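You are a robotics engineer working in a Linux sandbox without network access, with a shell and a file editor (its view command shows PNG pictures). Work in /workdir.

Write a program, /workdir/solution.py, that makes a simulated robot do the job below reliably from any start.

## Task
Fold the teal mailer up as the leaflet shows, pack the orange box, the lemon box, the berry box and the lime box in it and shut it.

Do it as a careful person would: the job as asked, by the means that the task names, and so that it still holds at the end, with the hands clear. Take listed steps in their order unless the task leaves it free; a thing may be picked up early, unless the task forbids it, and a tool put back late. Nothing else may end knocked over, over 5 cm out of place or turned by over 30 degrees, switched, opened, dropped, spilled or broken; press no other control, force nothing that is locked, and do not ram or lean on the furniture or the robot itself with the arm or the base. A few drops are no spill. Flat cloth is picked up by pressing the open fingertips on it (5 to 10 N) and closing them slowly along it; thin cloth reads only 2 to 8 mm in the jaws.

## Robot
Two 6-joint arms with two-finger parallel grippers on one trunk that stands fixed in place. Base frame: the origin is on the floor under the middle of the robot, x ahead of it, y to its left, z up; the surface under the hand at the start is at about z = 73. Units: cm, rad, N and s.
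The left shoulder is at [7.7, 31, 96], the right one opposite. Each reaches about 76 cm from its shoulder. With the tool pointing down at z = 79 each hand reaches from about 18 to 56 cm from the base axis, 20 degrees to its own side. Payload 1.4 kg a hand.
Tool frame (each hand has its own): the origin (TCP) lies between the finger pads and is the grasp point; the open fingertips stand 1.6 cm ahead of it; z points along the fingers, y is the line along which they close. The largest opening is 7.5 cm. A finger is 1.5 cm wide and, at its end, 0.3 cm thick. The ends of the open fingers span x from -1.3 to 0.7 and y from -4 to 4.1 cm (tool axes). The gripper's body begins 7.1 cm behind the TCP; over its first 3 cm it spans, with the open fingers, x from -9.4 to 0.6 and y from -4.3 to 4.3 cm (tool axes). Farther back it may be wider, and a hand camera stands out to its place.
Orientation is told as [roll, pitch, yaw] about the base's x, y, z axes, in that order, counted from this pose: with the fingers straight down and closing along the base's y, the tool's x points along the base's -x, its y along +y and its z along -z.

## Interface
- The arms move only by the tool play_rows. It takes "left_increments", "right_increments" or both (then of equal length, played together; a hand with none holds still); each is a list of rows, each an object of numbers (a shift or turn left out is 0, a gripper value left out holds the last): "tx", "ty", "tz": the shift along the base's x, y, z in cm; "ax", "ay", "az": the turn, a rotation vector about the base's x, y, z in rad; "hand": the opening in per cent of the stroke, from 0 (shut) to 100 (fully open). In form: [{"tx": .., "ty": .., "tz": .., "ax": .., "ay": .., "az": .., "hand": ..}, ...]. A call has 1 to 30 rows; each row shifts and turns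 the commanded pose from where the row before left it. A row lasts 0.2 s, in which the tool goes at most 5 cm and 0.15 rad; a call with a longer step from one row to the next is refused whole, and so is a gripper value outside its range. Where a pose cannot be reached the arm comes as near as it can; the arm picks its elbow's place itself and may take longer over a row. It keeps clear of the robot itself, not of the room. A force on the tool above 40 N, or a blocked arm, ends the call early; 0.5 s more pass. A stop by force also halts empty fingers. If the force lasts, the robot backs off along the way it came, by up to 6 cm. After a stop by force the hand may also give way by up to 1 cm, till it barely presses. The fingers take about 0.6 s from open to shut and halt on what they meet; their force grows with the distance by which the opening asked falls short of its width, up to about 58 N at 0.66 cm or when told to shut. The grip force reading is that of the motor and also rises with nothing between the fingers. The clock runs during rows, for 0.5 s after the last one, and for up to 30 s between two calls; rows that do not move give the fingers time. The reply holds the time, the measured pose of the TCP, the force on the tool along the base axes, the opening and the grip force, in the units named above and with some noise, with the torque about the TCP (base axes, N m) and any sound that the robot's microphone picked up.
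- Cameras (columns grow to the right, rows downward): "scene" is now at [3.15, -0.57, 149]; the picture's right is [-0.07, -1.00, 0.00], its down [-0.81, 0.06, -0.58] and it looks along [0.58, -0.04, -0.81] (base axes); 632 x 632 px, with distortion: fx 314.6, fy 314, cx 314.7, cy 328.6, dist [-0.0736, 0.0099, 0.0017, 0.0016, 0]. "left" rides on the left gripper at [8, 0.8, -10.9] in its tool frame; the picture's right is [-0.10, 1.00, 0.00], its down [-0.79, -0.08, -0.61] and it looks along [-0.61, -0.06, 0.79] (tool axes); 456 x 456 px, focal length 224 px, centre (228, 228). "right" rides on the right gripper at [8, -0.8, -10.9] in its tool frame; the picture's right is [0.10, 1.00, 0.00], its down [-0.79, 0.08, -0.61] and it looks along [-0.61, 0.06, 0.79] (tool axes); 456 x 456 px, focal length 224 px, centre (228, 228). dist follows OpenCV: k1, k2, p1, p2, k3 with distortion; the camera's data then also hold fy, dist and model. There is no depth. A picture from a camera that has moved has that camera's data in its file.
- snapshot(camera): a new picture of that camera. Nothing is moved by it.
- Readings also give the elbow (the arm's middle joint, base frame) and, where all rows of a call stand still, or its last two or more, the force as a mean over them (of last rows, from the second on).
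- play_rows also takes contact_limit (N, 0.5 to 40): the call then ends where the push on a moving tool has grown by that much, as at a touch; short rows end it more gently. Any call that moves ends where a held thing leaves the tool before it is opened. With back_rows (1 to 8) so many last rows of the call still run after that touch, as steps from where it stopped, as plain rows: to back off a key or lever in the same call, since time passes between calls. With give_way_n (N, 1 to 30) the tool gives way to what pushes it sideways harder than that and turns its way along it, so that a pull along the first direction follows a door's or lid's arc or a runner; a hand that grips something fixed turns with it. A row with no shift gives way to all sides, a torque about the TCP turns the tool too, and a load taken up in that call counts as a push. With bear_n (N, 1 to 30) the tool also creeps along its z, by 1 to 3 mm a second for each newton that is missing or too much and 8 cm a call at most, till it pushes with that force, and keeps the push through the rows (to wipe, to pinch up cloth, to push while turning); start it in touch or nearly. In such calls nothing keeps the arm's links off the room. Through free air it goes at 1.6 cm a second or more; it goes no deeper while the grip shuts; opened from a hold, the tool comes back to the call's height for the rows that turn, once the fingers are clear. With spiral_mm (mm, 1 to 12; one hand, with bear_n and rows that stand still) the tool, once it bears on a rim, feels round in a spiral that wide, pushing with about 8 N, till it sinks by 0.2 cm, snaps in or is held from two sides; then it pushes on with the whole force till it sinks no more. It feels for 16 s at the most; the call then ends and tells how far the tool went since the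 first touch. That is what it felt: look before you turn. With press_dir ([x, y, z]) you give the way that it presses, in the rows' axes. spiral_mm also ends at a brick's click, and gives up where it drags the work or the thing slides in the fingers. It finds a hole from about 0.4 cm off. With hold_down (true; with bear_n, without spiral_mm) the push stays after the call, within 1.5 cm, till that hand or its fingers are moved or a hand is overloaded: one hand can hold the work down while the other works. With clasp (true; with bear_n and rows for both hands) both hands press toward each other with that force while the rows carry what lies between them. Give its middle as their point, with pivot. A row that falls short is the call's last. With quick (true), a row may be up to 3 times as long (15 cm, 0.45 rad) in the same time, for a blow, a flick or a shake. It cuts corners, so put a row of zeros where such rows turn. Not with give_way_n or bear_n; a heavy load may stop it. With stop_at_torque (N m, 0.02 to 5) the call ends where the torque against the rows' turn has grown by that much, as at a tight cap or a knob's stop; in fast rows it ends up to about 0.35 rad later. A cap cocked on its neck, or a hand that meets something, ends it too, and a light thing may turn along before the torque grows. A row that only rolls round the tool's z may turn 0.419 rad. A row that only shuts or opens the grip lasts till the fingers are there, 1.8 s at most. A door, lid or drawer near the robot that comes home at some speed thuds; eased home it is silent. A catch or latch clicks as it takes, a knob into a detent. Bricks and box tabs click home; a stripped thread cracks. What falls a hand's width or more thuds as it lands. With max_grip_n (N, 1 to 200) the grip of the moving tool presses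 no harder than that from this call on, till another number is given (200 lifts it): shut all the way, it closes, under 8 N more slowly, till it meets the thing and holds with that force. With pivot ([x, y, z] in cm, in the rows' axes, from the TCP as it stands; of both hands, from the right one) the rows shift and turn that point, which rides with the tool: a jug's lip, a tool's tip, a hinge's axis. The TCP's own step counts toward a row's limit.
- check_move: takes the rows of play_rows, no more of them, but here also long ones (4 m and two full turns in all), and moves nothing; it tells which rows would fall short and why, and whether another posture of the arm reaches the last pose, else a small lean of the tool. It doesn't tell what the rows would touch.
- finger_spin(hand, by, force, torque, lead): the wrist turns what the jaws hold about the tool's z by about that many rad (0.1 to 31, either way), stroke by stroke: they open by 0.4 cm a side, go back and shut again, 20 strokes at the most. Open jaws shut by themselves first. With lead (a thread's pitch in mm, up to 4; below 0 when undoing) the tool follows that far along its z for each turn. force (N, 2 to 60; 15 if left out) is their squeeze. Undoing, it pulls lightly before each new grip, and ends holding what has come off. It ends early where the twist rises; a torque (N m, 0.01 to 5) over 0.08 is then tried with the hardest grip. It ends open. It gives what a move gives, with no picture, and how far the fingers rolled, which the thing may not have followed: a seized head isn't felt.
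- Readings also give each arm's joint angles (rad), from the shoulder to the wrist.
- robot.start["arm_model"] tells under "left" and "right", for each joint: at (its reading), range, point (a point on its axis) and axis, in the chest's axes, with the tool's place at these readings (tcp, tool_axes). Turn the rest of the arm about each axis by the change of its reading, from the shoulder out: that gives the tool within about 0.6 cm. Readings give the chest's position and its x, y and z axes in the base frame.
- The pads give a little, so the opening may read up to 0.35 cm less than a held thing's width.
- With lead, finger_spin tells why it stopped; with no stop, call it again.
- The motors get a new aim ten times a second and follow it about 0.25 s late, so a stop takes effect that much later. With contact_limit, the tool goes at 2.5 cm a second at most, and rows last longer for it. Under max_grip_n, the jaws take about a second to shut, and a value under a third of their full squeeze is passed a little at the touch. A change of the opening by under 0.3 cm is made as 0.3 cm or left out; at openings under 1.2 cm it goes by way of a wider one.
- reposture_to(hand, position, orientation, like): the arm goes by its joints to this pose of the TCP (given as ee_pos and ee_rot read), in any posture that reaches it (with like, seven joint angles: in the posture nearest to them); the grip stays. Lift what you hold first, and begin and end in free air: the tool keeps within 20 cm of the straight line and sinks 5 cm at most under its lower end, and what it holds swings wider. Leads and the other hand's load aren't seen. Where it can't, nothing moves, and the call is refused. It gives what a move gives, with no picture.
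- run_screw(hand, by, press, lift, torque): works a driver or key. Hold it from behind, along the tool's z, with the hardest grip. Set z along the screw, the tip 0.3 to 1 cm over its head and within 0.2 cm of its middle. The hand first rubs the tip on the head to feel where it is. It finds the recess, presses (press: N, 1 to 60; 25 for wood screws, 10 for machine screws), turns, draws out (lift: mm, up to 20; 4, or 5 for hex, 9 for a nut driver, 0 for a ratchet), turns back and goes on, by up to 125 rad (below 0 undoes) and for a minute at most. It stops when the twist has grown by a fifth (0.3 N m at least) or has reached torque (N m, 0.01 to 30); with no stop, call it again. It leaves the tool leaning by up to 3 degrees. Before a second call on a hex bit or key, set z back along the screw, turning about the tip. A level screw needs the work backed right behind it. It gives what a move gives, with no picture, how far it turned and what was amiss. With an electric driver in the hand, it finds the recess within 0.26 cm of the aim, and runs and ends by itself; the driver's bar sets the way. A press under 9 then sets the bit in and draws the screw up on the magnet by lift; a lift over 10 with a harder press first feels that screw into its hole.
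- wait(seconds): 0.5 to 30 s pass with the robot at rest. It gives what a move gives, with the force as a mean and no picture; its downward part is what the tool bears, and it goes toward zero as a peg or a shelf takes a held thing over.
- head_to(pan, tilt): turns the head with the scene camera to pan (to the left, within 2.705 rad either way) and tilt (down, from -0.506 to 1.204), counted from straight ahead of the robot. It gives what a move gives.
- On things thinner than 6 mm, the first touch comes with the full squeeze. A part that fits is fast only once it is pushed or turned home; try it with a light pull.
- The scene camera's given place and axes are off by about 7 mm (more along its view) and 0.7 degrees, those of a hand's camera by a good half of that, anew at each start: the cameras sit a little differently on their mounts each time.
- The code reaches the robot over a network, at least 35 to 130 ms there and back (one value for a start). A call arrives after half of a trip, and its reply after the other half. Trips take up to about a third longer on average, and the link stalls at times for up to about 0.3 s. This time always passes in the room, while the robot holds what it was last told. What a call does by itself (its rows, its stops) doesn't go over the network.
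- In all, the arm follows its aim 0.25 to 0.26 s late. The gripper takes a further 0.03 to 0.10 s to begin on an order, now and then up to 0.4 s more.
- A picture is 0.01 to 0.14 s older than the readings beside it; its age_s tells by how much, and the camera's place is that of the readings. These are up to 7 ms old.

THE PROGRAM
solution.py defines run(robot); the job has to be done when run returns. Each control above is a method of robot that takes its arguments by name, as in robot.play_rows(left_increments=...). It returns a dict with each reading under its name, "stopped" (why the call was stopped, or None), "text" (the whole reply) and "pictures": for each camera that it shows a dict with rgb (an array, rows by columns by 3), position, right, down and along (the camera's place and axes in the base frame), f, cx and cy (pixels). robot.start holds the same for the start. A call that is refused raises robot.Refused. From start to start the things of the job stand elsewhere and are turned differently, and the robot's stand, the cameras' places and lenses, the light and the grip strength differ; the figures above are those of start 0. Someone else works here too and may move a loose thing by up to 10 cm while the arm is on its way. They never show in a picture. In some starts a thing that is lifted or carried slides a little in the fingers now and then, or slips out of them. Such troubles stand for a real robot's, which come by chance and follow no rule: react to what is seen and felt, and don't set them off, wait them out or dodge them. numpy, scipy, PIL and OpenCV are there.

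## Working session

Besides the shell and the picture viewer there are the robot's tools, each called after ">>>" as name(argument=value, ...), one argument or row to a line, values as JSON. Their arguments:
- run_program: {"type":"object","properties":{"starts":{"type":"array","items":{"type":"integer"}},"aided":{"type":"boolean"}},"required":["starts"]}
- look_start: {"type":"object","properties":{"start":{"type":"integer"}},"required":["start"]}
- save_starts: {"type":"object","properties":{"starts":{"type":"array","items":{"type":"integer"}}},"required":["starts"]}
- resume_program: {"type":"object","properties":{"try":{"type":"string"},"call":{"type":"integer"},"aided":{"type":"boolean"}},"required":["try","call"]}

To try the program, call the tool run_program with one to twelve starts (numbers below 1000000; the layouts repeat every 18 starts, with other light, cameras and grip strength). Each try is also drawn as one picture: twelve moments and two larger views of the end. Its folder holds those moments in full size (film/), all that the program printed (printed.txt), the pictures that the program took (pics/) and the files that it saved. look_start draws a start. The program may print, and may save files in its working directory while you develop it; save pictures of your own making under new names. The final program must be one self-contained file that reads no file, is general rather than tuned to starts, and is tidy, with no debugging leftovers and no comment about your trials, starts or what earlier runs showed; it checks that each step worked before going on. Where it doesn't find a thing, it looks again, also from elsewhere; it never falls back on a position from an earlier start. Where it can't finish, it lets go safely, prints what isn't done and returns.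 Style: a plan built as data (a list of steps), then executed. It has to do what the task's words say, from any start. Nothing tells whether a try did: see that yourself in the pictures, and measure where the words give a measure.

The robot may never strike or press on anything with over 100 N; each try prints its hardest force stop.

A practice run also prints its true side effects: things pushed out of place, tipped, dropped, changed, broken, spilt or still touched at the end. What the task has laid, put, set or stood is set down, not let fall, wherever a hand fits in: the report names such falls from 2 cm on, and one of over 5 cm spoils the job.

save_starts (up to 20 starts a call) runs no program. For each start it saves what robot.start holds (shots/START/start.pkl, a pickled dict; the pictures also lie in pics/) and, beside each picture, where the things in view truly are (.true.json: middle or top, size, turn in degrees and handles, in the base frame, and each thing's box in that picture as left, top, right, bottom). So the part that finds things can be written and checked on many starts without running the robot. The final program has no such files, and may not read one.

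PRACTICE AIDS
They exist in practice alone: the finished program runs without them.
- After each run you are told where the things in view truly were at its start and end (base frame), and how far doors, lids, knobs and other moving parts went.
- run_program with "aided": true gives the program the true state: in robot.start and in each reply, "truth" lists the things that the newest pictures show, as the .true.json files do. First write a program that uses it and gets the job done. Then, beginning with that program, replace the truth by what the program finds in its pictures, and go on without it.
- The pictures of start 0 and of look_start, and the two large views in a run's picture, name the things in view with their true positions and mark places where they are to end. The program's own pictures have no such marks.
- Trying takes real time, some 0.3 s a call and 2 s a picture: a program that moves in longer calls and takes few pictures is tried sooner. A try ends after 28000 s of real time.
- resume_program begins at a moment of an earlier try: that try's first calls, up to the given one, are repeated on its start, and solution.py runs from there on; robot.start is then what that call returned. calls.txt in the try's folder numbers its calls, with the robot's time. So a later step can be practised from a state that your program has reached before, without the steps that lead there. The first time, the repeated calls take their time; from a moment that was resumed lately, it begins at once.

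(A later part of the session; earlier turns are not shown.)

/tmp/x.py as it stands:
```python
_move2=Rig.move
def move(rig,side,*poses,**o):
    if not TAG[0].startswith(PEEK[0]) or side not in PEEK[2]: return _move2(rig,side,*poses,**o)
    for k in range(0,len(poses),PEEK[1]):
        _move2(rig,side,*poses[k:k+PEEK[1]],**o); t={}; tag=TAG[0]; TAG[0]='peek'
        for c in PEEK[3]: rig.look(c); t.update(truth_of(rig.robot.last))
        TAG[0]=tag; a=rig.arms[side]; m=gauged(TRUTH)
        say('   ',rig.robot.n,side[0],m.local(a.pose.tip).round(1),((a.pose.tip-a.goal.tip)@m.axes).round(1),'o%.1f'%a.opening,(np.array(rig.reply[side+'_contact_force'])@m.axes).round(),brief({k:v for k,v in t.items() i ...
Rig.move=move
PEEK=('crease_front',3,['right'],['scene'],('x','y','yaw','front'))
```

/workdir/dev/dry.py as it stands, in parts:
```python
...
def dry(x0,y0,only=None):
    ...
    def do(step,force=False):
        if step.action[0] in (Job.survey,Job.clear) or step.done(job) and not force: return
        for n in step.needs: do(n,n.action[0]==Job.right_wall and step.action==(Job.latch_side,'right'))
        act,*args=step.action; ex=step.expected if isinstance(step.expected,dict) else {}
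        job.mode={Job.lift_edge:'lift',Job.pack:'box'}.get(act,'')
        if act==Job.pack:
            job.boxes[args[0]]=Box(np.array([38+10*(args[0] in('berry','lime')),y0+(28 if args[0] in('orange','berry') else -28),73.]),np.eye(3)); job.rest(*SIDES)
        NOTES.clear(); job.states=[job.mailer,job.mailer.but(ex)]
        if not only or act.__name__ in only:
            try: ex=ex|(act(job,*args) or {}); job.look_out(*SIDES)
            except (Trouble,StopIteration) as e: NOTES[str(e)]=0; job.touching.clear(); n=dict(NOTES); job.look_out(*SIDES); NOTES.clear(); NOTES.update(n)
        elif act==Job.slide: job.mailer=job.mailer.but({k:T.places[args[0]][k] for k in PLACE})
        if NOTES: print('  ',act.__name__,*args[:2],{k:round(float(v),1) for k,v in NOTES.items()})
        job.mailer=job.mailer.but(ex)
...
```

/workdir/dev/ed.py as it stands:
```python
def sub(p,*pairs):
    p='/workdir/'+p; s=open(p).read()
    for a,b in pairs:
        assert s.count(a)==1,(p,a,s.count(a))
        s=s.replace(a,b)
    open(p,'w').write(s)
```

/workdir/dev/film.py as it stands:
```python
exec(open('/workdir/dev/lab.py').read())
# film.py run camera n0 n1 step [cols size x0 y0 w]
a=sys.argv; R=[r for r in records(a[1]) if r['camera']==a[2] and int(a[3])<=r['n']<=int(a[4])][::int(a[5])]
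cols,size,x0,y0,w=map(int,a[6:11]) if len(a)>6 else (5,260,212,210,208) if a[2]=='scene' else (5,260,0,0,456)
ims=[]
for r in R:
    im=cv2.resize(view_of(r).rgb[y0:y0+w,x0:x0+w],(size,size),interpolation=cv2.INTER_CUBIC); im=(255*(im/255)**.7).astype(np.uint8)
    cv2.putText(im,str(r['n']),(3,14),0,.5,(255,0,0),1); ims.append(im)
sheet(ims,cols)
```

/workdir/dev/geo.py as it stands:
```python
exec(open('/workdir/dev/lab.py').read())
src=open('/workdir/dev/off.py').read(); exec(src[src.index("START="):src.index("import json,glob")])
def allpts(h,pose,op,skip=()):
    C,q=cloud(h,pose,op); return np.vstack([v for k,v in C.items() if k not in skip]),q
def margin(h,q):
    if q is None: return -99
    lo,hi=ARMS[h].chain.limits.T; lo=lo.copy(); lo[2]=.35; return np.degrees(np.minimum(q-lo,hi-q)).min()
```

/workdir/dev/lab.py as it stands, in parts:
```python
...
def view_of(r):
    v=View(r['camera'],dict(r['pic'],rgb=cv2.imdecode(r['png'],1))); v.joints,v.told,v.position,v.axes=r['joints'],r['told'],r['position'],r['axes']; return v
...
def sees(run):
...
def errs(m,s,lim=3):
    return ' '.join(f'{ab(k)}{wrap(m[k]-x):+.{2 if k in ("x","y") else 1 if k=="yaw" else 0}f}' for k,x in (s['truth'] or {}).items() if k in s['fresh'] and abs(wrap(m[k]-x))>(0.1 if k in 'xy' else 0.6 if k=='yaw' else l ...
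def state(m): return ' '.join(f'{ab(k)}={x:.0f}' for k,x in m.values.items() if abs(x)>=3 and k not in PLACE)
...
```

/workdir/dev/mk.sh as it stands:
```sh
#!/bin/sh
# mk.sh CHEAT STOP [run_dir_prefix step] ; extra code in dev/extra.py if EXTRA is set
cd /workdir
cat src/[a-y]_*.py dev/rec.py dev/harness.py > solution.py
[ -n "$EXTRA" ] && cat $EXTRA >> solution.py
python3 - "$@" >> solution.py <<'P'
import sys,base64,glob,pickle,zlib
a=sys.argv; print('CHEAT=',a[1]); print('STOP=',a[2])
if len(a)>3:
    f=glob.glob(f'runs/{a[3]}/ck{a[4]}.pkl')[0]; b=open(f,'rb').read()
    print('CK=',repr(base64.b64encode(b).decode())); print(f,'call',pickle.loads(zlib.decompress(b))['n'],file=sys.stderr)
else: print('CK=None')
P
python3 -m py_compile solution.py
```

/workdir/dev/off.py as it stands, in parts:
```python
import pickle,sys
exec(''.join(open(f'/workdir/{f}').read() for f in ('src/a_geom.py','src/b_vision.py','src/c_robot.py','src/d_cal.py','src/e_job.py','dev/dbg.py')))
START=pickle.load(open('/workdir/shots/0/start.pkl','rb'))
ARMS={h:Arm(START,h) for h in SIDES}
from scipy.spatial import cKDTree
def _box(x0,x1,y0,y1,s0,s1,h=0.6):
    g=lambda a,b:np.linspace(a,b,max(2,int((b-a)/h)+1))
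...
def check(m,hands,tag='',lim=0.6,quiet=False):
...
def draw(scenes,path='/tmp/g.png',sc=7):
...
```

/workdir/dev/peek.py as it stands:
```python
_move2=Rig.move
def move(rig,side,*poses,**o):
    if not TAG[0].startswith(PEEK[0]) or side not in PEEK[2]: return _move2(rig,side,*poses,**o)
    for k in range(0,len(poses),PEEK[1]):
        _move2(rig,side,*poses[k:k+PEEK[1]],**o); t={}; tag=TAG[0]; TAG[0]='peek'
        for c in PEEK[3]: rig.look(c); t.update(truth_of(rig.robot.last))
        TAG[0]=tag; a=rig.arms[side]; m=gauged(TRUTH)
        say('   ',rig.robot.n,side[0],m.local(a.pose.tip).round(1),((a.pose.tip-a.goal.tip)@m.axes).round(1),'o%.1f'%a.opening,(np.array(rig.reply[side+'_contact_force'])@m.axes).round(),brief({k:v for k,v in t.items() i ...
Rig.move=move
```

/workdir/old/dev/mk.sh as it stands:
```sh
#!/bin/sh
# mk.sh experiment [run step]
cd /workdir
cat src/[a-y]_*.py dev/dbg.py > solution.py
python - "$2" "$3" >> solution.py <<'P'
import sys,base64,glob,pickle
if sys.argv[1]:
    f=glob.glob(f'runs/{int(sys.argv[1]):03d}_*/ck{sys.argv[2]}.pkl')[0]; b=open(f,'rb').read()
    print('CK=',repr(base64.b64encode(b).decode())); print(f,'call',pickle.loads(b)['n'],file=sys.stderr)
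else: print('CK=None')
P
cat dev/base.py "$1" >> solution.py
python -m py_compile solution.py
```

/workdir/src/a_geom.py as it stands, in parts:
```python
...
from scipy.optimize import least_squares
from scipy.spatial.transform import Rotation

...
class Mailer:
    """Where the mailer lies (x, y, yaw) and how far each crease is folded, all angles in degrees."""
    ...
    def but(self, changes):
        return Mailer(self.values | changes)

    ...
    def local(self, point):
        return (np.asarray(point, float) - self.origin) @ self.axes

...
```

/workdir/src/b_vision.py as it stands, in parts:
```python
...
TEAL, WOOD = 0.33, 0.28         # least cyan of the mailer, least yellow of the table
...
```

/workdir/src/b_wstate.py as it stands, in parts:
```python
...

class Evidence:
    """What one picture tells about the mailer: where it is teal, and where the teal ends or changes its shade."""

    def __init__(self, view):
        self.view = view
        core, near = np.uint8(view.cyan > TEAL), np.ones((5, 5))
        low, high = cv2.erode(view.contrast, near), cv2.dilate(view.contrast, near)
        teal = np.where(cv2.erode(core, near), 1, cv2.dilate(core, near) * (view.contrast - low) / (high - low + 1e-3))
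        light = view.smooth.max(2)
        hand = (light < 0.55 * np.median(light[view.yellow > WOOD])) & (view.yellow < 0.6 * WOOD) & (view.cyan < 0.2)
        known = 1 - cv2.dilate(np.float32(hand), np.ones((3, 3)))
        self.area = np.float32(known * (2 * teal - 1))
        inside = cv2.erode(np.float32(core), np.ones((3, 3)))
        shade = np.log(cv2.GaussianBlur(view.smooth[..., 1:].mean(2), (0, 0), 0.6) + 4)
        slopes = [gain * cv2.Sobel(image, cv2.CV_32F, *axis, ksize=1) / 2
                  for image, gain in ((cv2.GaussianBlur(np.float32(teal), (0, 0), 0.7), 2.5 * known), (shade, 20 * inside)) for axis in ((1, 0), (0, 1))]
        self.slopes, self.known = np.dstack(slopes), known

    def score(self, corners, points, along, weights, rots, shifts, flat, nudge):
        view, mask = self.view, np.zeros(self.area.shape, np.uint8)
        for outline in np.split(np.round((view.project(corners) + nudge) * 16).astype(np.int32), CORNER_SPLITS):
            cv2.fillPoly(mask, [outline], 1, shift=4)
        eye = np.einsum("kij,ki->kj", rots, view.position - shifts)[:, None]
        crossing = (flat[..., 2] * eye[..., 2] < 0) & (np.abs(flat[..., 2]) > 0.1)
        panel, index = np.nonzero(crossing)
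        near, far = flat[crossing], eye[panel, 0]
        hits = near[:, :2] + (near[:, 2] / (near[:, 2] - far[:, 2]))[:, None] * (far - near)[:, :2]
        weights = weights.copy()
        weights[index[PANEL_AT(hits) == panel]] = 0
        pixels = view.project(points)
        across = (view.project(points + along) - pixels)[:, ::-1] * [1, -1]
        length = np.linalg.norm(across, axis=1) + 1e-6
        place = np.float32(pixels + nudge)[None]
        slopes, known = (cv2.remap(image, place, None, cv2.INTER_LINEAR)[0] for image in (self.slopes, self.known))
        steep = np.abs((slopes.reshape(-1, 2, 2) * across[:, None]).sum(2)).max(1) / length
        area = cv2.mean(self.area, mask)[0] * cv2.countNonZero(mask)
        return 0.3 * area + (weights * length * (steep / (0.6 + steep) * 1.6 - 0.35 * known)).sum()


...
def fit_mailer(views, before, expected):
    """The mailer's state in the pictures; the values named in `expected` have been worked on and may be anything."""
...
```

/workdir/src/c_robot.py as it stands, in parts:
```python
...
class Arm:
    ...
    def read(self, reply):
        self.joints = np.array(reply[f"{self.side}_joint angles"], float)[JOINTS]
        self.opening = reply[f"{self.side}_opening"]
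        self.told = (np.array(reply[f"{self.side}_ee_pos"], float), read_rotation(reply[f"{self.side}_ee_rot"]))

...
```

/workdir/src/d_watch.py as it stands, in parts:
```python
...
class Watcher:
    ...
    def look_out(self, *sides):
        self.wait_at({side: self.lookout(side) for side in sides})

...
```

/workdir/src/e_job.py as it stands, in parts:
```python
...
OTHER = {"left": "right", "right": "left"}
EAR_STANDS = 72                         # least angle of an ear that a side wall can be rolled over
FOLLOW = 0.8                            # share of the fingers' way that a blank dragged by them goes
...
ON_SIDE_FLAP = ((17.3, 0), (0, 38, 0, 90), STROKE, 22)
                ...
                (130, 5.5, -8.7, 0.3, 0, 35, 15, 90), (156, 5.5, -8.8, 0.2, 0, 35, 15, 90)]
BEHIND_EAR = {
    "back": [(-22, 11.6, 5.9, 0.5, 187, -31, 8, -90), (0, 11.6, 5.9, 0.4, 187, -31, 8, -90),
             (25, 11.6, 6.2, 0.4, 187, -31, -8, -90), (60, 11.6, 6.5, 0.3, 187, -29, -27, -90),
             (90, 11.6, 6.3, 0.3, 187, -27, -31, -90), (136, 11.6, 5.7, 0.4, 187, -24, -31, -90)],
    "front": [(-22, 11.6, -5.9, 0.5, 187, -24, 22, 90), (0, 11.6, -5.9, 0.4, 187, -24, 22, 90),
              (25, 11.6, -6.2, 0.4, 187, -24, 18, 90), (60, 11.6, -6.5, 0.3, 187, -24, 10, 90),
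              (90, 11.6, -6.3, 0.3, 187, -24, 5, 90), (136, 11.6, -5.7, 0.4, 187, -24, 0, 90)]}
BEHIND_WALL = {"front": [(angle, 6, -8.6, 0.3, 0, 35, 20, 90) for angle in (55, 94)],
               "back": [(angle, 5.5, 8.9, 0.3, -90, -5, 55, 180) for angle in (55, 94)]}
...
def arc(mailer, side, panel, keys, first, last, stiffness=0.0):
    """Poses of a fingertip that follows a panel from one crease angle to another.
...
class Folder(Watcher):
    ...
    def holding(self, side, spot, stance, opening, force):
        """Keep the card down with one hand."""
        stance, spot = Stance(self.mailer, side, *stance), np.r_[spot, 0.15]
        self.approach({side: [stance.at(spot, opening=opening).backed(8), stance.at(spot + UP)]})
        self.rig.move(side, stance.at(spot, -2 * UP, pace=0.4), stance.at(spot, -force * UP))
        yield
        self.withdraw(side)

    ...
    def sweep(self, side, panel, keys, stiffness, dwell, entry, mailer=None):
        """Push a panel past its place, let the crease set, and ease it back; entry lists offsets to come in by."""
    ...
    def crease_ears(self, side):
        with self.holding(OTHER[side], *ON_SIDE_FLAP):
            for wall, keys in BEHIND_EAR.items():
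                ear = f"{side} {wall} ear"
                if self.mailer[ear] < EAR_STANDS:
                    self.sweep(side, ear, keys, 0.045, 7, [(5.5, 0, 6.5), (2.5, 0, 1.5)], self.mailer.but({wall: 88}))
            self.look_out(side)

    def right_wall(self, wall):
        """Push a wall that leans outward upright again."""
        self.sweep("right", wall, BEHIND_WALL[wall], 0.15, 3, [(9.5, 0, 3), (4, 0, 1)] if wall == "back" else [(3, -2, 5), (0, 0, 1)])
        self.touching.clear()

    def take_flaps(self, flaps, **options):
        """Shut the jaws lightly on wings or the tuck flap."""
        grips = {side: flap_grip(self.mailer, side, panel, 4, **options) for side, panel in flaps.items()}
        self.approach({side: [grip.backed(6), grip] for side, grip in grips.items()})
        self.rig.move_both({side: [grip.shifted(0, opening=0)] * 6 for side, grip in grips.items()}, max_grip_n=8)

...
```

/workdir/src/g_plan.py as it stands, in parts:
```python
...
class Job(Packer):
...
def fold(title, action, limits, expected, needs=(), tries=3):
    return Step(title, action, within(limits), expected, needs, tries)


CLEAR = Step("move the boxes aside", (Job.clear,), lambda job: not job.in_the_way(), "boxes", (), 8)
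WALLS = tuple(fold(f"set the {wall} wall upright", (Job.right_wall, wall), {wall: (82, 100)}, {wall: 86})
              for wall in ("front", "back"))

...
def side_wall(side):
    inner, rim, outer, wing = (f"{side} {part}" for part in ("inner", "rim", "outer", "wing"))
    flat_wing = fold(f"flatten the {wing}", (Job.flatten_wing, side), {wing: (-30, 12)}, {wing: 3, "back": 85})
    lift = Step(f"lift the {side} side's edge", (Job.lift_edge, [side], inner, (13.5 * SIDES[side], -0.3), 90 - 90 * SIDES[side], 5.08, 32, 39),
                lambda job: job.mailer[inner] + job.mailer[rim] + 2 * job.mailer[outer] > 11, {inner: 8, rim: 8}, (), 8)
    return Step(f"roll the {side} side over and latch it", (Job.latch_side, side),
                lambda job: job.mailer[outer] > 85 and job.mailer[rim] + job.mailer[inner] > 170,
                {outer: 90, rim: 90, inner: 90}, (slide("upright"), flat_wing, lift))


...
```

View /tmp/g.png

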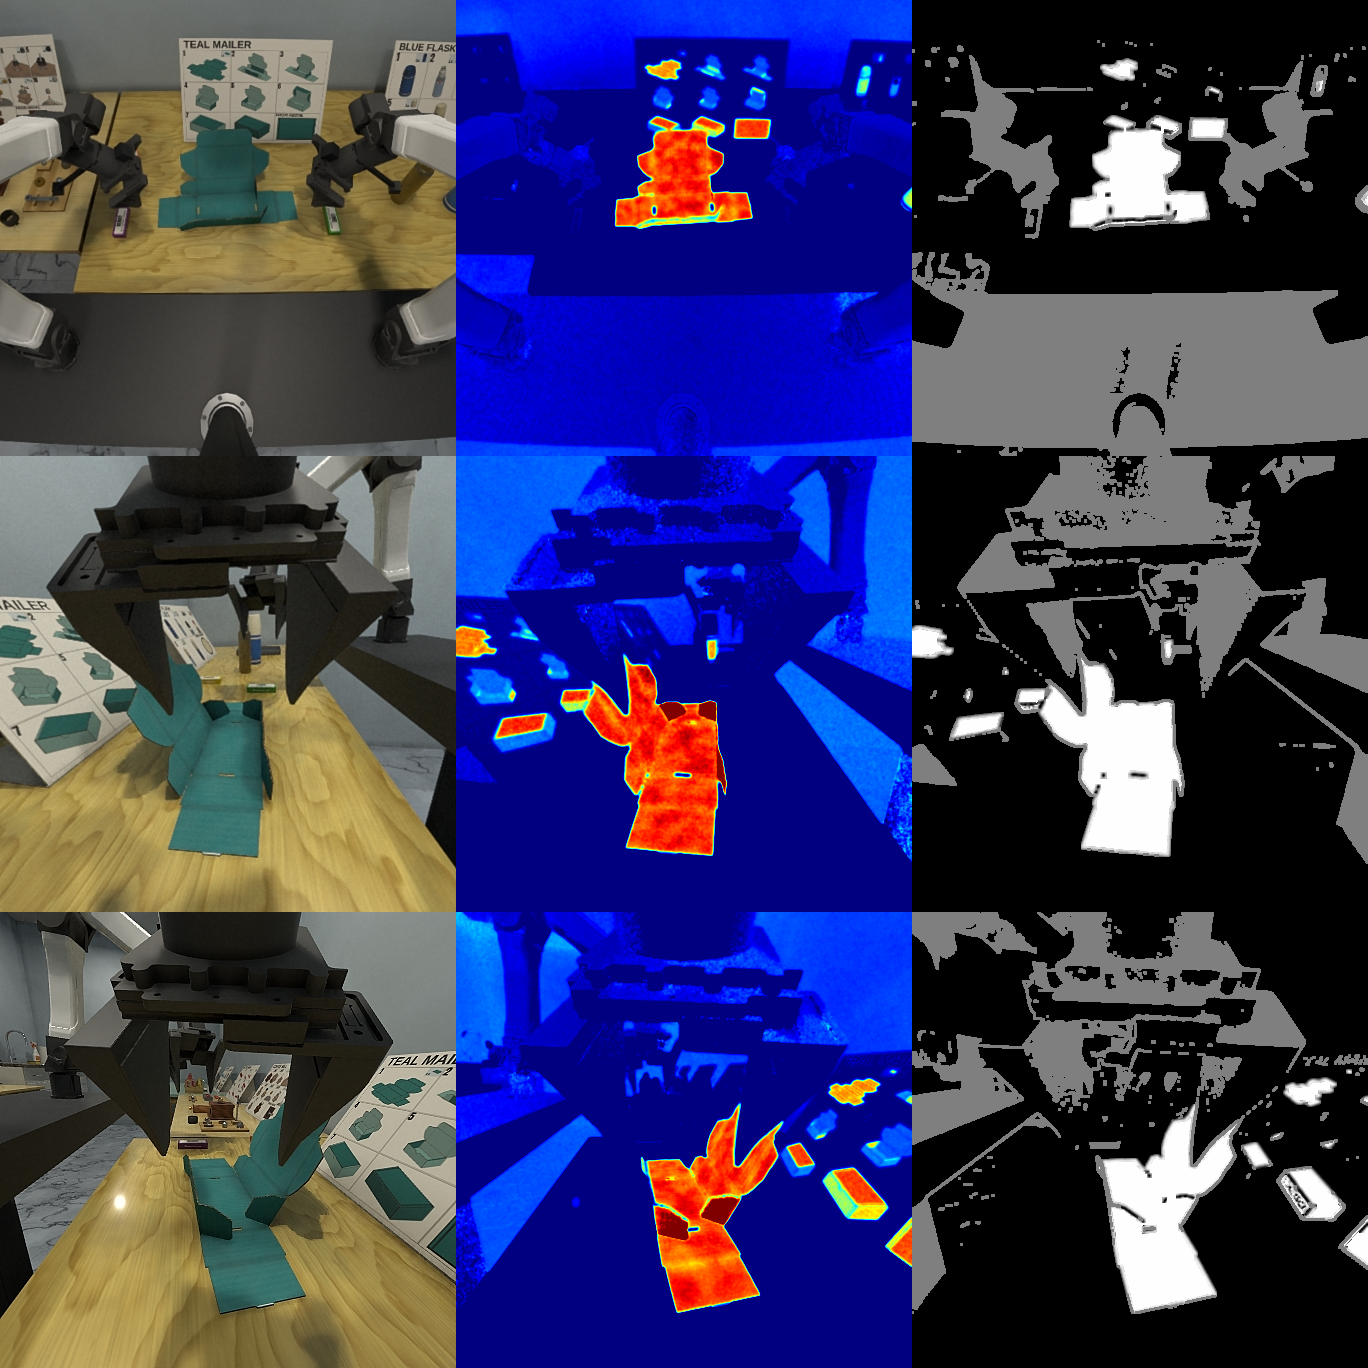

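```bash
cd /workdir && cat /tmp/t5.py; python3 - <<'E'
exec(open('dev/ed.py').read())
sub('src/b_wstate.py',
("""        light = view.smooth.max(2)
        hand = (light < 0.55 * np.median(light[view.yellow > WOOD])) & (view.yellow < 0.6 * WOOD) & (view.cyan < 0.2)
        known = 1 - cv2.dilate(np.float32(hand), np.ones((3, 3)))
""","""        light = view.smooth.max(2)
        hand = (light < 0.5 * np.median(light[view.yellow > WOOD])) & (view.cyan < 0.15)
        known = 1 - cv2.dilate(cv2.morphologyEx(np.float32(hand), cv2.MORPH_OPEN, near), near)
"""),
("""        area = cv2.mean(self.area, mask)[0] * cv2.countNonZero(mask)
""","""        area = cv2.mean(self.area, mask)[0] * cv2.countNonZero(mask)
        weights /= crowding(pixels, across / length[:, None], length, weights)
"""),
("""class Evidence:""","""def crowding(pixels, normals, lengths, weights):
    \"\"\"For each piece of border, how many pieces lie on the same line of the picture there.\"\"\"
    shown = np.flatnonzero(weights)
    pairs = shown[cKDTree(pixels[shown]).query_pairs(6, output_type="ndarray")]
    own, other = np.vstack([pairs, pairs[:, ::-1]]).T
    (dx, dy), (nx, ny) = (pixels[other] - pixels[own]).T, normals[own].T
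    shared = np.clip((lengths[own] + lengths[other]) / 2 - np.abs(dx * ny - dy * nx), 0, np.minimum(lengths[own], lengths[other]))
    close = np.clip(1.3 - np.abs(dx * nx + dy * ny) / 2.2, 0, 1) * (normals[own] * normals[other]).sum(1) ** 2
    return 1 + np.bincount(own, weights[other] * close * shared, len(pixels)) / lengths


class Evidence:"""))
sub('src/a_geom.py',("from scipy.spatial.transform","from scipy.spatial import cKDTree\nfrom scipy.spatial.transform"))
E
cat > /tmp/t5.py <<'E'
exec(open('/workdir/dev/lab.py').read())
for run in sys.argv[1:]:
  m=None
  for s in sees(run):
    V=[view_of(r) for r in s['recs']]; t=time.time(); m=fit_mailer(V,m or Mailer(s['before']),s['expected'])
    print(s['run'],s['n'],s['tag'],'|',state(m),'ERR',errs(m,s),'%.1fs'%(time.time()-t))
E
python3 /tmp/t5.py 084 082
```

```text
exec(open('/workdir/dev/lab.py').read())
m=None; last=None
for s in sees(sys.argv[1]):
    V=[view_of(r) for r in s['recs']]; t0=time.time()
    b=Mailer(s['before'])
    if last==s['run']: b=b.but({k:x for k,x in m.values.items() if k not in PLACE})
    m=fit_mailer(V,b,s['expected']); last=s['run']
    print(s['run'][4:],s['n'],s['tag'],'|',state(m),'| ERR',errs(m,s),'t%.0f'%(time.time()-t0))
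084_start0 228 crease_front | front=88 back=80 tuck=-4 lfe=-13 rw=20 ERR lbe+3 lw-3 rfe+10 rbe+4 x+0.23 4.3s
084_start0 257 crease_ears right | front=86 back=63 lfe=-12 rfe=51 rbe=95 rw=20 ERR rfe-7 rbe+4 x+0.16 5.2s
084_start0 277 crease_ears right | front=75 back=64 lfe=-11 lbe=3 rfe=69 rbe=95 rw=20 ERR rfe+4 rbe+4 x+0.24 4.4s
084_start0 295 crease_ears right | front=75 back=64 tuck=4 lfe=-10 lbe=3 rfe=69 rbe=96 rw=20 ERR rfe+4 rbe+6 x+0.14 6.2s
082_start0 195 crease_front | front=13 back=79 lfe=4 rfe=3 rw=21 ERR lfe+3 rfe+3 rbe+4 4.5s
082_start0 247 crease_front | front=53 back=79 tuck=4 rw=21 ERR x+0.13 4.6s
082_start0 257 slide upright | front=53 back=79 tuck=5 rw=21 ERR x+0.14 3.9s
082_start0 308 crease_front | front=90 back=79 lfe=-13 rbe=4 rw=21 ERR rfe+11 3.8s
082_start0 334 crease_ears right | front=72 back=64 tuck=6 lfe=-13 rfe=66 rbe=81 rw=22 ERR y-0.11 4.2s
082_start0 354 crease_ears right | front=73 back=63 tuck=4 lfe=-13 rfe=67 rbe=81 rw=21 ERR rfe+4 x+0.11 y-0.11 5.0s
082_start0 373 crease_ears right | front=72 back=63 tuck=4 lfe=-13 rfe=68 rbe=81 rw=21 ERR rfe+5 x+0.11 y-0.11 4.2s
```

```bash
cd /workdir && python3 - <<'E'
exec(open('dev/ed.py').read())
s=open('src/e_job.py').read()
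a=s.index('BEHIND_EAR = {'); b=s.index('BEHIND_WALL =')
s=s[:a]+'''BEHIND_EAR = {
    "back": [(-22, 11.5, 7.0, 0.5, 187, -31, 8, -90), (0, 11.5, 7.0, 0.4, 187, -31, 8, -90),
             (25, 11.5, 7.2, 0.4, 187, -31, -8, -90), (60, 11.5, 7.3, 0.3, 187, -29, -27, -90),
             (90, 11.5, 7.1, 0.3, 187, -27, -31, -90), (140, 11.5, 6.7, 0.4, 187, -24, -31, -90)],
    "front": [(-22, 11.5, -7.0, 0.5, 187, -24, 22, 90), (0, 11.5, -7.0, 0.4, 187, -24, 22, 90),
              (25, 11.5, -7.2, 0.4, 187, -24, 18, 90), (60, 11.5, -7.3, 0.3, 187, -24, 10, 90),
              (90, 11.5, -7.1, 0.3, 187, -24, 5, 90), (145, 11.5, -6.7, 0.4, 187, -24, 0, 90)]}
'''+s[b:]
a=s.index('    def right_wall(self'); b=s.index('    def take_flaps')
s=s[:a]+'''    def right_walls(self):
        """Push the front and back wall upright again where they lean outward."""
        with self.holding("left", *ON_SIDE_FLAP):
            for wall, entry in (("back", [(9.5, 0, 3), (4, 0, 1)]), ("front", [(3, -2, 5), (0, 0, 1)])):
                if self.mailer[wall] < WALL_STANDS + 3:
                    self.sweep("right", wall, BEHIND_WALL[wall], 0.15, 3, entry)
                    self.look_out("right")

'''+s[b:]
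s=s.replace("EAR_STANDS = 72                         # least angle of an ear that a side wall can be rolled over",
"EAR_STANDS, WALL_STANDS = 72, 79        # least angles of an ear and its wall that a side can be rolled over")
open('src/e_job.py','w').write(s)
sub('src/g_plan.py',
("""WALLS = tuple(fold(f"set the {wall} wall upright", (Job.right_wall, wall), {wall: (82, 100)}, {wall: 86})
              for wall in ("front", "back"))""","""WALLS = fold("set the walls upright", (Job.right_walls,), {"front": (WALL_STANDS, 100), "back": (WALL_STANDS, 100)},
             {"front": 86, "back": 84})"""),
("flat_wing, lift","flat_wing, WALLS, lift"))
sub('dev/dry.py',("n.action[0]==Job.right_wall and","n.action[0]==Job.right_walls and"))
E
sh dev/mk.sh 0 14 084_start0 10
```

```text
runs/084_start0/ck10.pkl call 228
```

>>> resume_program(
  try="084_start0",
  call=228,
  aided=true,
)

```text
start 0: the program ran to its end; ended at 591 s after 96 calls; force stops 0; side effects: none; picture: runs/085_start0/film.png
truly, at the start (base frame, cm): teal mailer middle [37.1, -0.8, 73.1], turned -73.0 degrees; orange box middle [58.7, 29.6, 73.9], turned -70.0 degrees; teal mailer inside top [37.4, -0.7, 73.2], turned -73.0 degrees; lemon box middle [55.3, -36.3, 73.9], turned -177.0 degrees; berry box middle [52.1, 15.4, 74.1], turned 45.0 degrees; lime box middle [53.8, -25.6, 73.9], turned -147.0 degrees; teal mailer right front ear middle [33.1, -12.6, 73.1], turned to -0.0 degrees (shut 90.0, open 0.0); teal mailer right inner wall middle [41.8, -16.3, 73.1], turned to -0.0 degrees (shut 90.0, open 0.0); teal mailer right wall top middle [41.1, -13.7, 73.1], turned to -0.0 degrees (shut 90.0, open 0.0); teal mailer right outer wall middle [40.2, -11.1, 73.1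], turned to -0.0 degrees (shut 90.0, open 0.0); teal mailer right back ear middle [47.0, -8.3, 73.1], turned to 0.0 degrees (shut 90.0, open 0.0); teal mailer front wall middle [30.0, -2.9, 73.1], turned to -0.0 degrees (shut 90.0, open 0.0); teal mailer back wall middle [44.1, 1.4, 73.1], turned to -0.0 degrees (shut 90.0, open 0.0); mill crank middle [44.0, 50.3, 76.1], turned -90.0 degrees; teal mailer right lid wing middle [54.0, -5.3, 73.1], turned to 0.0 degrees (shut 90.0, open 0.0); ring burr middle [38.5, 58.5, 74.3], turned -120.0 degrees
truly, at the end (base frame, cm): teal mailer middle [41.9, -0.7, 73.1], turned -87.0 degrees; orange box middle [58.7, 29.6, 73.9], turned -70.0 degrees; teal mailer inside top [42.3, -0.7, 73.2], turned -87.0 degrees; lemon box middle [55.3, -36.3, 73.9], turned -177.0 degrees; berry box middle [37.5, 27.1, 73.9], turned 0.0 degrees; lime box middle [37.7, -28.4, 73.9], turned -180.0 degrees; cracked liner middle [44.5, -49.0, 81.7], turned 90.0 degrees; flask cup middle [42.5, -65.0, 89.6], turned -90.0 degrees; mill crank middle [44.0, 50.3, 76.1], turned -90.0 degrees; ring burr middle [38.5, 58.5, 74.3], turned -120.0 degrees; domed thumb nut middle [50.0, 47.0, 75.0], turned 90.0 degrees; flask casing middle [42.5, -65.0, 80.5], turned -90.0 degrees; parts board middle [50.0, 50.0, 74.1], turned -90.0 degrees; setting wheel middle [50.0, 53.3, 74.4], turned 90.0 degrees; mill spindle middle [56.0, 53.5, 80.0], turned 90.0 degrees; teal mailer right inner wall middle [42.9, -16.8, 73.2], turned to 1.3 degrees (shut 90.0, open 0.0)
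truly, parts that move: teal mailer right front ear turns from 90 (shut) to 0 (open) degrees: -0 at the start, -26.2 to 23.2 on the way, 4.7 at the end; teal mailer right inner wall turns from 90 (shut) to 0 (open) degrees: -0 at the start, -0 to 2.7 on the way, 1.3 at the end; teal mailer right wall top turns from 90 (shut) to 0 (open) degrees: -0 at the start, -0.1 to 5.5 on the way, 1.1 at the end; teal mailer right outer wall turns from 90 (shut) to 0 (open) degrees: -0 at the start, -10.5 to 0.2 on the way, -0 at the end; teal mailer right back ear turns from 90 (shut) to 0 (open) degrees: 0 at the start, -1.3 to 150.3 on the way, 88.7 at the end; teal mailer front wall turns from 90 (shut) to 0 (open) degrees: -0 at the start, -0 to 148.2 on the way, 88.2 at the end; teal mailer back wall turns from 90 (shut) to 0 (open) degrees: -0 at the start, -0 to 135 on the way, 74.6 at the end; teal mailer right lid wing turns from 90 (shut) to 0 (open) degrees: 0 at the start, 0 to 26 on the way, 20.4 at the end
FAILED 10 could not fold the right ears in
c 324 cpu 23 {'crease_ears right': 3}
```

```bash
cd /workdir && cat runs/085_start0/log.txt | cut -c1-200
```

```text
== 10 c229
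[c229 t364] crease_ears right
     -> front=88 back=85 tuck=-6 lfe=-13 lw=-4 rfe=4 rbe=3 rw=19 x=43.0 y=-0.7 yaw=-85 ERR 
[c259 t436] crease_ears right
     -> front=90 back=77 tuck=-4 lbe=-2 rfe=6 rbe=88 x=43.6 yaw=-83 ERR 
[c289 t513] slide upright
     -> lfe=-12 lbe=1 rr=0 ri=-0 x=42.5 y=-0.5 yaw=-87 ERR 
[c301 t533] crease_ears right
     -> front=88 back=76 tuck=-1 lw=-1 rfe=6 rbe=88 ERR 
FAILED 10 could not fold the right ears in
```

```bash
cd /workdir && python3 - <<'E'
s=open('src/e_job.py').read()
a=s.index('BEHIND_EAR = {'); b=s.index('BEHIND_WALL =')
s=s[:a]+'''BEHIND_EAR = {
    "back": [(-22, 11.6, 5.8, 0.5, 187, -31, 8, -90), (0, 11.6, 5.8, 0.4, 187, -31, 8, -90),
             (25, 11.6, 6.15, 0.4, 187, -31, -8, -90), (60, 11.6, 6.4, 0.3, 187, -29, -27, -90),
             (90, 11.6, 6.35, 0.3, 187, -27, -31, -90), (138, 11.6, 6.3, 0.4, 187, -24, -31, -90)],
    "front": [(-22, 11.6, -5.8, 0.5, 187, -24, 22, 90), (0, 11.6, -5.8, 0.4, 187, -24, 22, 90),
              (25, 11.6, -6.15, 0.4, 187, -24, 18, 90), (60, 11.6, -6.4, 0.3, 187, -24, 10, 90),
              (90, 11.6, -6.35, 0.3, 187, -24, 5, 90), (143, 11.6, -6.3, 0.4, 187, -24, 0, 90)]}
'''+s[b:]
s=s.replace("self.mailer.but({wall: 88})","self.mailer.but({wall: 84})")
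open('src/e_job.py','w').write(s)
E
sh dev/mk.sh 0 14 084_start0 10
```

```text
runs/084_start0/ck10.pkl call 228
```

>>> resume_program(
  try="084_start0",
  call=228,
  aided=true,
)

```text
start 0: the program ran to its end; ended at 536 s after 69 calls; force stops 0; side effects: none; picture: runs/086_start0/film.png
truly, at the start (base frame, cm): teal mailer middle [37.1, -0.8, 73.1], turned -73.0 degrees; orange box middle [58.7, 29.6, 73.9], turned -70.0 degrees; teal mailer inside top [37.4, -0.7, 73.2], turned -73.0 degrees; lemon box middle [55.3, -36.3, 73.9], turned -177.0 degrees; berry box middle [52.1, 15.4, 74.1], turned 45.0 degrees; lime box middle [53.8, -25.6, 73.9], turned -147.0 degrees; teal mailer right front ear middle [33.1, -12.6, 73.1], turned to -0.0 degrees (shut 90.0, open 0.0); teal mailer right inner wall middle [41.8, -16.3, 73.1], turned to -0.0 degrees (shut 90.0, open 0.0); teal mailer right wall top middle [41.1, -13.7, 73.1], turned to -0.0 degrees (shut 90.0, open 0.0); teal mailer right outer wall middle [40.2, -11.1, 73.1], turned to -0.0 degrees (shut 90.0, open 0.0); teal mailer right back ear middle [47.0, -8.3, 73.1], turned to 0.0 degrees (shut 90.0, open 0.0); teal mailer front wall middle [30.0, -2.9, 73.1], turned to -0.0 degrees (shut 90.0, open 0.0); teal mailer back wall middle [44.1, 1.4, 73.1], turned to -0.0 degrees (shut 90.0, open 0.0); mill crank middle [44.0, 50.3, 76.1], turned -90.0 degrees; teal mailer right lid wing middle [54.0, -5.3, 73.1], turned to 0.0 degrees (shut 90.0, open 0.0); ring burr middle [38.5, 58.5, 74.3], turned -120.0 degrees
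truly, at the end (base frame, cm): teal mailer middle [41.6, -0.8, 73.1], turned -87.0 degrees; orange box middle [58.7, 29.6, 73.9], turned -70.0 degrees; teal mailer inside top [42.0, -0.8, 73.2], turned -87.0 degrees; lemon box middle [55.3, -36.3, 73.9], turned -177.0 degrees; berry box middle [37.5, 27.1, 73.9], turned 0.0 degrees; lime box middle [37.7, -28.4, 73.9], turned -180.0 degrees; cracked liner middle [44.5, -49.0, 81.7], turned 90.0 degrees; flask cup middle [42.5, -65.0, 89.6], turned -90.0 degrees; mill crank middle [44.0, 50.3, 76.1], turned -90.0 degrees; ring burr middle [38.5, 58.5, 74.3], turned -120.0 degrees; domed thumb nut middle [50.0, 47.0, 75.0], turned 90.0 degrees; flask casing middle [42.5, -65.0, 80.5], turned -90.0 degrees; parts board middle [50.0, 50.0, 74.1], turned -90.0 degrees; setting wheel middle [50.0, 53.3, 74.4], turned 90.0 degrees; mill spindle middle [56.0, 53.5, 80.0], turned 90.0 degrees; teal mailer right inner wall middle [42.5, -17.0, 73.1], turned to 0.2 degrees (shut 90.0, open 0.0)
truly, parts that move: teal mailer right front ear turns from 90 (shut) to 0 (open) degrees: -0 at the start, -12 to 135.1 on the way, 63.9 at the end; teal mailer right inner wall turns from 90 (shut) to 0 (open) degrees: -0 at the start, -0 to 0.2 on the way, 0.2 at the end; teal mailer right wall top turns from 90 (shut) to 0 (open) degrees: -0 at the start, -0.1 to 0.1 on the way, 0.1 at the end; teal mailer right outer wall turns from 90 (shut) to 0 (open) degrees: -0 at the start, -0.4 to 0.1 on the way, 0 at the end; teal mailer right back ear turns from 90 (shut) to 0 (open) degrees: 0 at the start, -1.2 to 152.2 on the way, 90 at the end; teal mailer front wall turns from 90 (shut) to 0 (open) degrees: -0 at the start, -0 to 88.2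 on the way, 71.8 at the end; teal mailer back wall turns from 90 (shut) to 0 (open) degrees: -0 at the start, -0 to 81.7 on the way, 74.8 at the end; teal mailer right lid wing turns from 90 (shut) to 0 (open) degrees: 0 at the start, 0 to 20.4 on the way, 20.2 at the end
FAILED 10 could not fold the right ears in
c 297 cpu 16 {'crease_ears right': 3}
```

```bash
cd /workdir && cat runs/086_start0/log.txt | cut -c1-200
```

```text
== 10 c229
[c229 t364] crease_ears right
     -> front=77 back=77 tuck=-3 lfe=-11 lw=-4 rfe=68 rbe=90 rw=18 x=42.6 y=-0.7 yaw=-86 ERR lw-5
[c257 t434] crease_ears right
     -> front=75 back=77 rfe=68 rbe=90 ERR lw-5 rfe+4
[c277 t482] crease_ears right
     -> front=73 back=77 tuck=-5 rfe=68 rbe=96 ERR lw-5 rfe+4 rbe+6
FAILED 10 could not fold the right ears in
```

```bash
cd /workdir && cat > /tmp/h2.py <<'E'
exec(open('/workdir/dev/geo.py').read())
m=Mailer(dict(x=42.6,y=-.7,yaw=-86,back=77,front=84)|{'right back ear':90,'right wing':18})
for a in (60,90,110,125,135,143):
    mm=m.but({'right front ear':a}); p=arc(mm,'right','right front ear',BEHIND_EAR['front'],a,a)[0]
    check(mm,{'right':(p,0)},f'{a} {m.local(p.tip).round(1)}',lim=1.0)
draw([(mm,{'right':(p,0)})])
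E
python3 /tmp/h2.py
(cat dev/peek.py; echo "PEEK=('crease_ears',4,['right'],['right','left'],('front','back','right front ear'))"; echo "PLAN[10]=PLAN[10]._replace(tries=1); BEHIND_EAR.pop('back')") > /tmp/x.py
EXTRA=/tmp/x.py sh dev/mk.sh 0 11 084_start0 10
```

```text
60 [ 9.6 -2.2  2.1] r.fing-rfe 0.0
90 [ 7.9 -1.6  2.1] r.fing-rfe 0.0
110 [ 6.7 -1.7  2.1] r.fing-rfe 0.0
125 [ 5.8 -2.   2. ] r.fing-rfe 0.0
135 [ 5.3 -2.3  2. ] r.fing-rfe 0.0
143 [ 5.  -2.7  2. ] r.fing-rfe 0.0runs/084_start0/ck10.pkl call 228
```

>>> resume_program(
  try="084_start0",
  call=228,
  aided=true,
)

```text
start 0: the program ran to its end; ended at 428 s after 62 calls; force stops 0; side effects: none; picture: runs/087_start0/film.png
truly, at the start (base frame, cm): teal mailer middle [37.1, -0.8, 73.1], turned -73.0 degrees; orange box middle [58.7, 29.6, 73.9], turned -70.0 degrees; teal mailer inside top [37.4, -0.7, 73.2], turned -73.0 degrees; lemon box middle [55.3, -36.3, 73.9], turned -177.0 degrees; berry box middle [52.1, 15.4, 74.1], turned 45.0 degrees; lime box middle [53.8, -25.6, 73.9], turned -147.0 degrees; teal mailer right front ear middle [33.1, -12.6, 73.1], turned to -0.0 degrees (shut 90.0, open 0.0); teal mailer right inner wall middle [41.8, -16.3, 73.1], turned to -0.0 degrees (shut 90.0, open 0.0); teal mailer right wall top middle [41.1, -13.7, 73.1], turned to -0.0 degrees (shut 90.0, open 0.0); teal mailer right outer wall middle [40.2, -11.1, 73.1], turned to -0.0 degrees (shut 90.0, open 0.0); teal mailer right back ear middle [47.0, -8.3, 73.1], turned to 0.0 degrees (shut 90.0, open 0.0); teal mailer front wall middle [30.0, -2.9, 73.1], turned to -0.0 degrees (shut 90.0, open 0.0); teal mailer back wall middle [44.1, 1.4, 73.1], turned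 to -0.0 degrees (shut 90.0, open 0.0); mill crank middle [44.0, 50.3, 76.1], turned -90.0 degrees; teal mailer right lid wing middle [54.0, -5.3, 73.1], turned to 0.0 degrees (shut 90.0, open 0.0); ring burr middle [38.5, 58.5, 74.3], turned -120.0 degrees
truly, at the end (base frame, cm): teal mailer middle [41.7, -0.8, 73.1], turned -87.0 degrees; orange box middle [58.7, 29.6, 73.9], turned -70.0 degrees; teal mailer inside top [42.1, -0.7, 73.2], turned -87.0 degrees; lemon box middle [55.3, -36.3, 73.9], turned -177.0 degrees; berry box middle [37.5, 27.1, 73.9], turned 0.0 degrees; lime box middle [37.7, -28.4, 73.9], turned -180.0 degrees; cracked liner middle [44.5, -49.0, 81.7], turned 90.0 degrees; flask cup middle [42.5, -65.0, 89.6], turned -90.0 degrees; mill crank middle [44.0, 50.3, 76.1], turned -90.0 degrees; ring burr middle [38.5, 58.5, 74.3], turned -120.0 degrees; domed thumb nut middle [50.0, 47.0, 75.0], turned 90.0 degrees; flask casing middle [42.5, -65.0, 80.5], turned -90.0 degrees; parts board middle [50.0, 50.0, 74.1], turned -90.0 degrees; setting wheel middle [50.0, 53.3, 74.4], turned 90.0 degrees; mill spindle middle [56.0, 53.5, 80.0], turned 90.0 degrees; teal mailer right inner wall middle [42.7, -16.9, 73.1], turned to 0.1 degrees (shut 90.0, open 0.0)
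truly, parts that move: teal mailer right front ear turns from 90 (shut) to 0 (open) degrees: -0 at the start, -12 to 134.4 on the way, 63.8 at the end; teal mailer right inner wall turns from 90 (shut) to 0 (open) degrees: -0 at the start, -0 to 0.1 on the way, 0.1 at the end; teal mailer right wall top turns from 90 (shut) to 0 (open) degrees: -0 at the start, -0.1 to -0 on the way, -0.1 at the end; teal mailer right outer wall turns from 90 (shut) to 0 (open) degrees: -0 at the start, -0 to 0.1 on the way, 0 at the end; teal mailer right back ear turns from 90 (shut) to 0 (open) degrees: 0 at the start, -1.2 to 0 on the way, -1.2 at the end; teal mailer front wall turns from 90 (shut) to 0 (open) degrees: -0 at the start, -0 to 91.5 on the way, 77.2 at the end; teal mailer back wall turns from 90 (shut) to 0 (open) degrees: -0 at the start, -0 to 78.8 on the way, 78.8 at the end; teal mailer right lid wing turns from 90 (shut) to 0 (open) degrees: 0 at the start, 0 to 20.4 on the way, 20.3 at the end
FAILED 10 could not fold the right ears in
c 290 cpu 7 {}
```

```bash
cd /workdir && cat runs/087_start0/log.txt | cut -c1-200; python3 dev/film.py 087 left 240 300 1 5 260 100 60 260
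```

```text
== 10 c229
[c229 t364] crease_ears right
    243 r [10.8 -5.5  1. ] [-0.1  0.1 -0. ] o0.0 [ 0. -3.  1.] rfe=3 front=88
    246 r [10.9 -4.6  1.3] [-0.  -0.2 -0.2] o0.0 [ 1. -4.  2.] rfe=16 front=89
    249 r [10.6 -3.4  1.8] [-0.  -0.2  0. ] o0.0 [ 2. -2.  1.] rfe=45 front=92
    252 r [ 9.7 -1.9  2.3] [-0.1  0.3  0.3] o0.0 [ 1. -2.  1.] rfe=73
    255 r [ 8.6 -1.2  2.5] [-0.1  0.4  0.4] o0.0 [ 1. -2.  1.] rfe=91
    258 r [ 7.3 -1.   2.5] [-0.2  0.3  0.3] o0.0 [ 1. -1.  1.] rfe=108 front=85
    261 r [ 6.1 -1.   2.6] [-0.3  0.4  0.5] o0.0 [ 1. -1.  0.] rfe=114 front=81 back=79
    264 r [ 5.  -1.7  2.5] [-0.4  0.2  0.5] o0.0 [ 1. -2.  2.] rfe=127 front=80 back=79
    267 r [ 4.5 -2.2  2.4] [-0.4  0.1  0.4] o0.0 [ 1. -1.  1.] rfe=134 front=79 back=79
    271 r [ 5.4 -1.2  2.3] [-0.2  0.6  0.3] o0.0 [-1.  3.  0.] rfe=116 front=80 back=79
    274 r [ 6.5 -0.8  2.5] [-0.1  0.5  0.4] o0.0 [-1.  2. -1.] rfe=80 front=78 back=79
    277 r [ 7.8 -1.1  2.3] [-0.   0.2  0.2] o0.0 [ 0.  2. -0.] rfe=67 front=78
    280 r [ 9.  -1.4  2.3] [-0.1  0.2  0.2] o0.0 [-1.  2. -1.] rfe=55
    283 r [14.5 -1.2  8.9] [-0.   0.2  0.3] o0.0 [-0.  1. -1.] rfe=64
     -> front=76 back=80 lid=2 tuck=-6 lfe=-12 lw=-4 rfe=59 rbe=2 rw=19 x=42.6 y=-0.7 yaw=-86 ERR rfe-5
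FAILED 10 could not fold the right ears in
```

View /tmp/g.png

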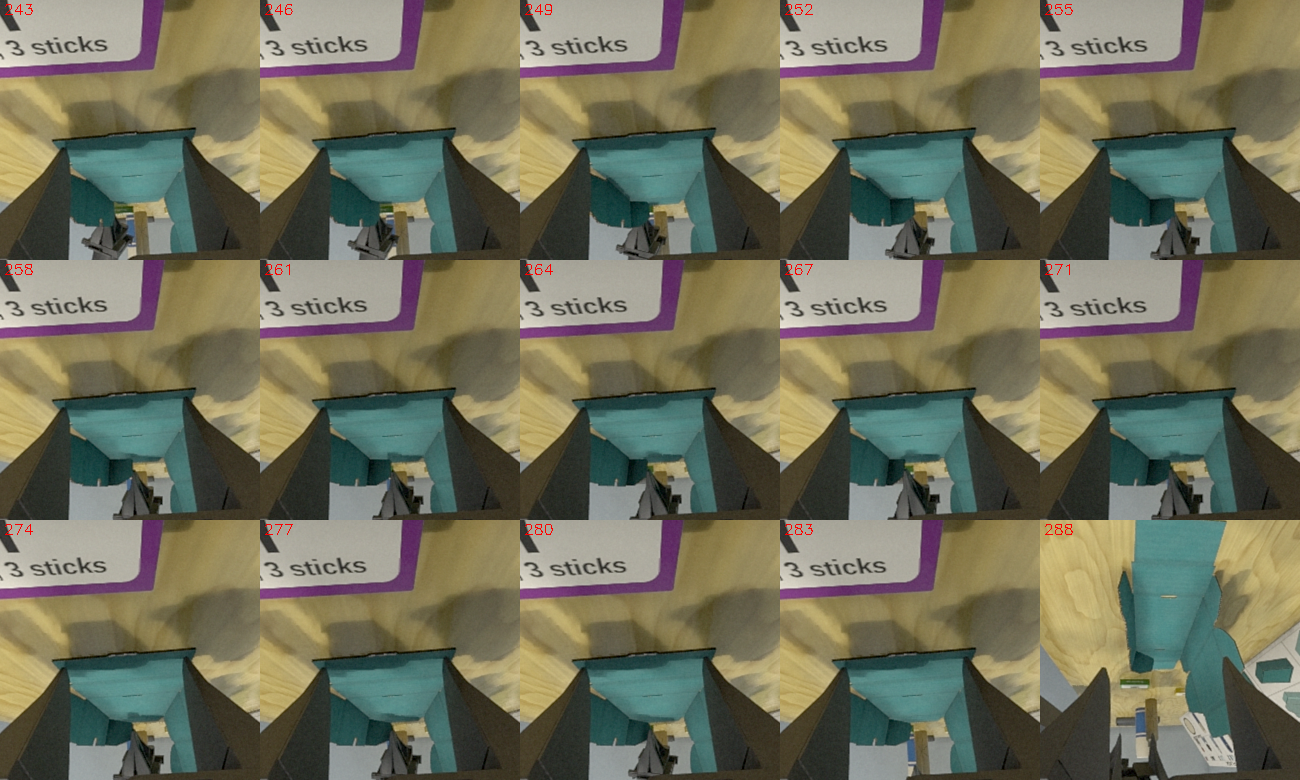

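```bash
cd /workdir && python3 - <<'E'
s=open('src/e_job.py').read()
a=s.index('BEHIND_EAR = {'); b=s.index('BEHIND_WALL =')
s=s[:a]+'''BEHIND_EAR = {
    "back": [(-22, 11.6, 5.8, 0.5, 187, -31, 8, -90), (0, 11.6, 5.8, 0.4, 187, -31, 8, -90),
             (25, 11.6, 6.15, 0.4, 187, -31, -8, -90), (60, 11.4, 6.4, 0.3, 187, -29, -27, -90),
             (90, 11.3, 6.35, 0.3, 187, -27, -31, -90), (138, 11.3, 6.3, 0.4, 187, -24, -31, -90)],
    "front": [(-22, 11.6, -5.8, 0.5, 187, -24, 22, 90), (0, 11.6, -5.8, 0.4, 187, -24, 22, 90),
              (25, 11.5, -6.15, 0.4, 187, -24, 18, 90), (60, 11.2, -6.3, 0.3, 187, -24, 10, 90),
              (90, 10.9, -6.1, 0.3, 187, -24, 5, 90), (143, 10.9, -6.0, 0.4, 187, -24, 0, 90)]}
'''+s[b:]
open('src/e_job.py','w').write(s)
E
sh dev/mk.sh 0 14 084_start0 10
```

```text
runs/084_start0/ck10.pkl call 228
```

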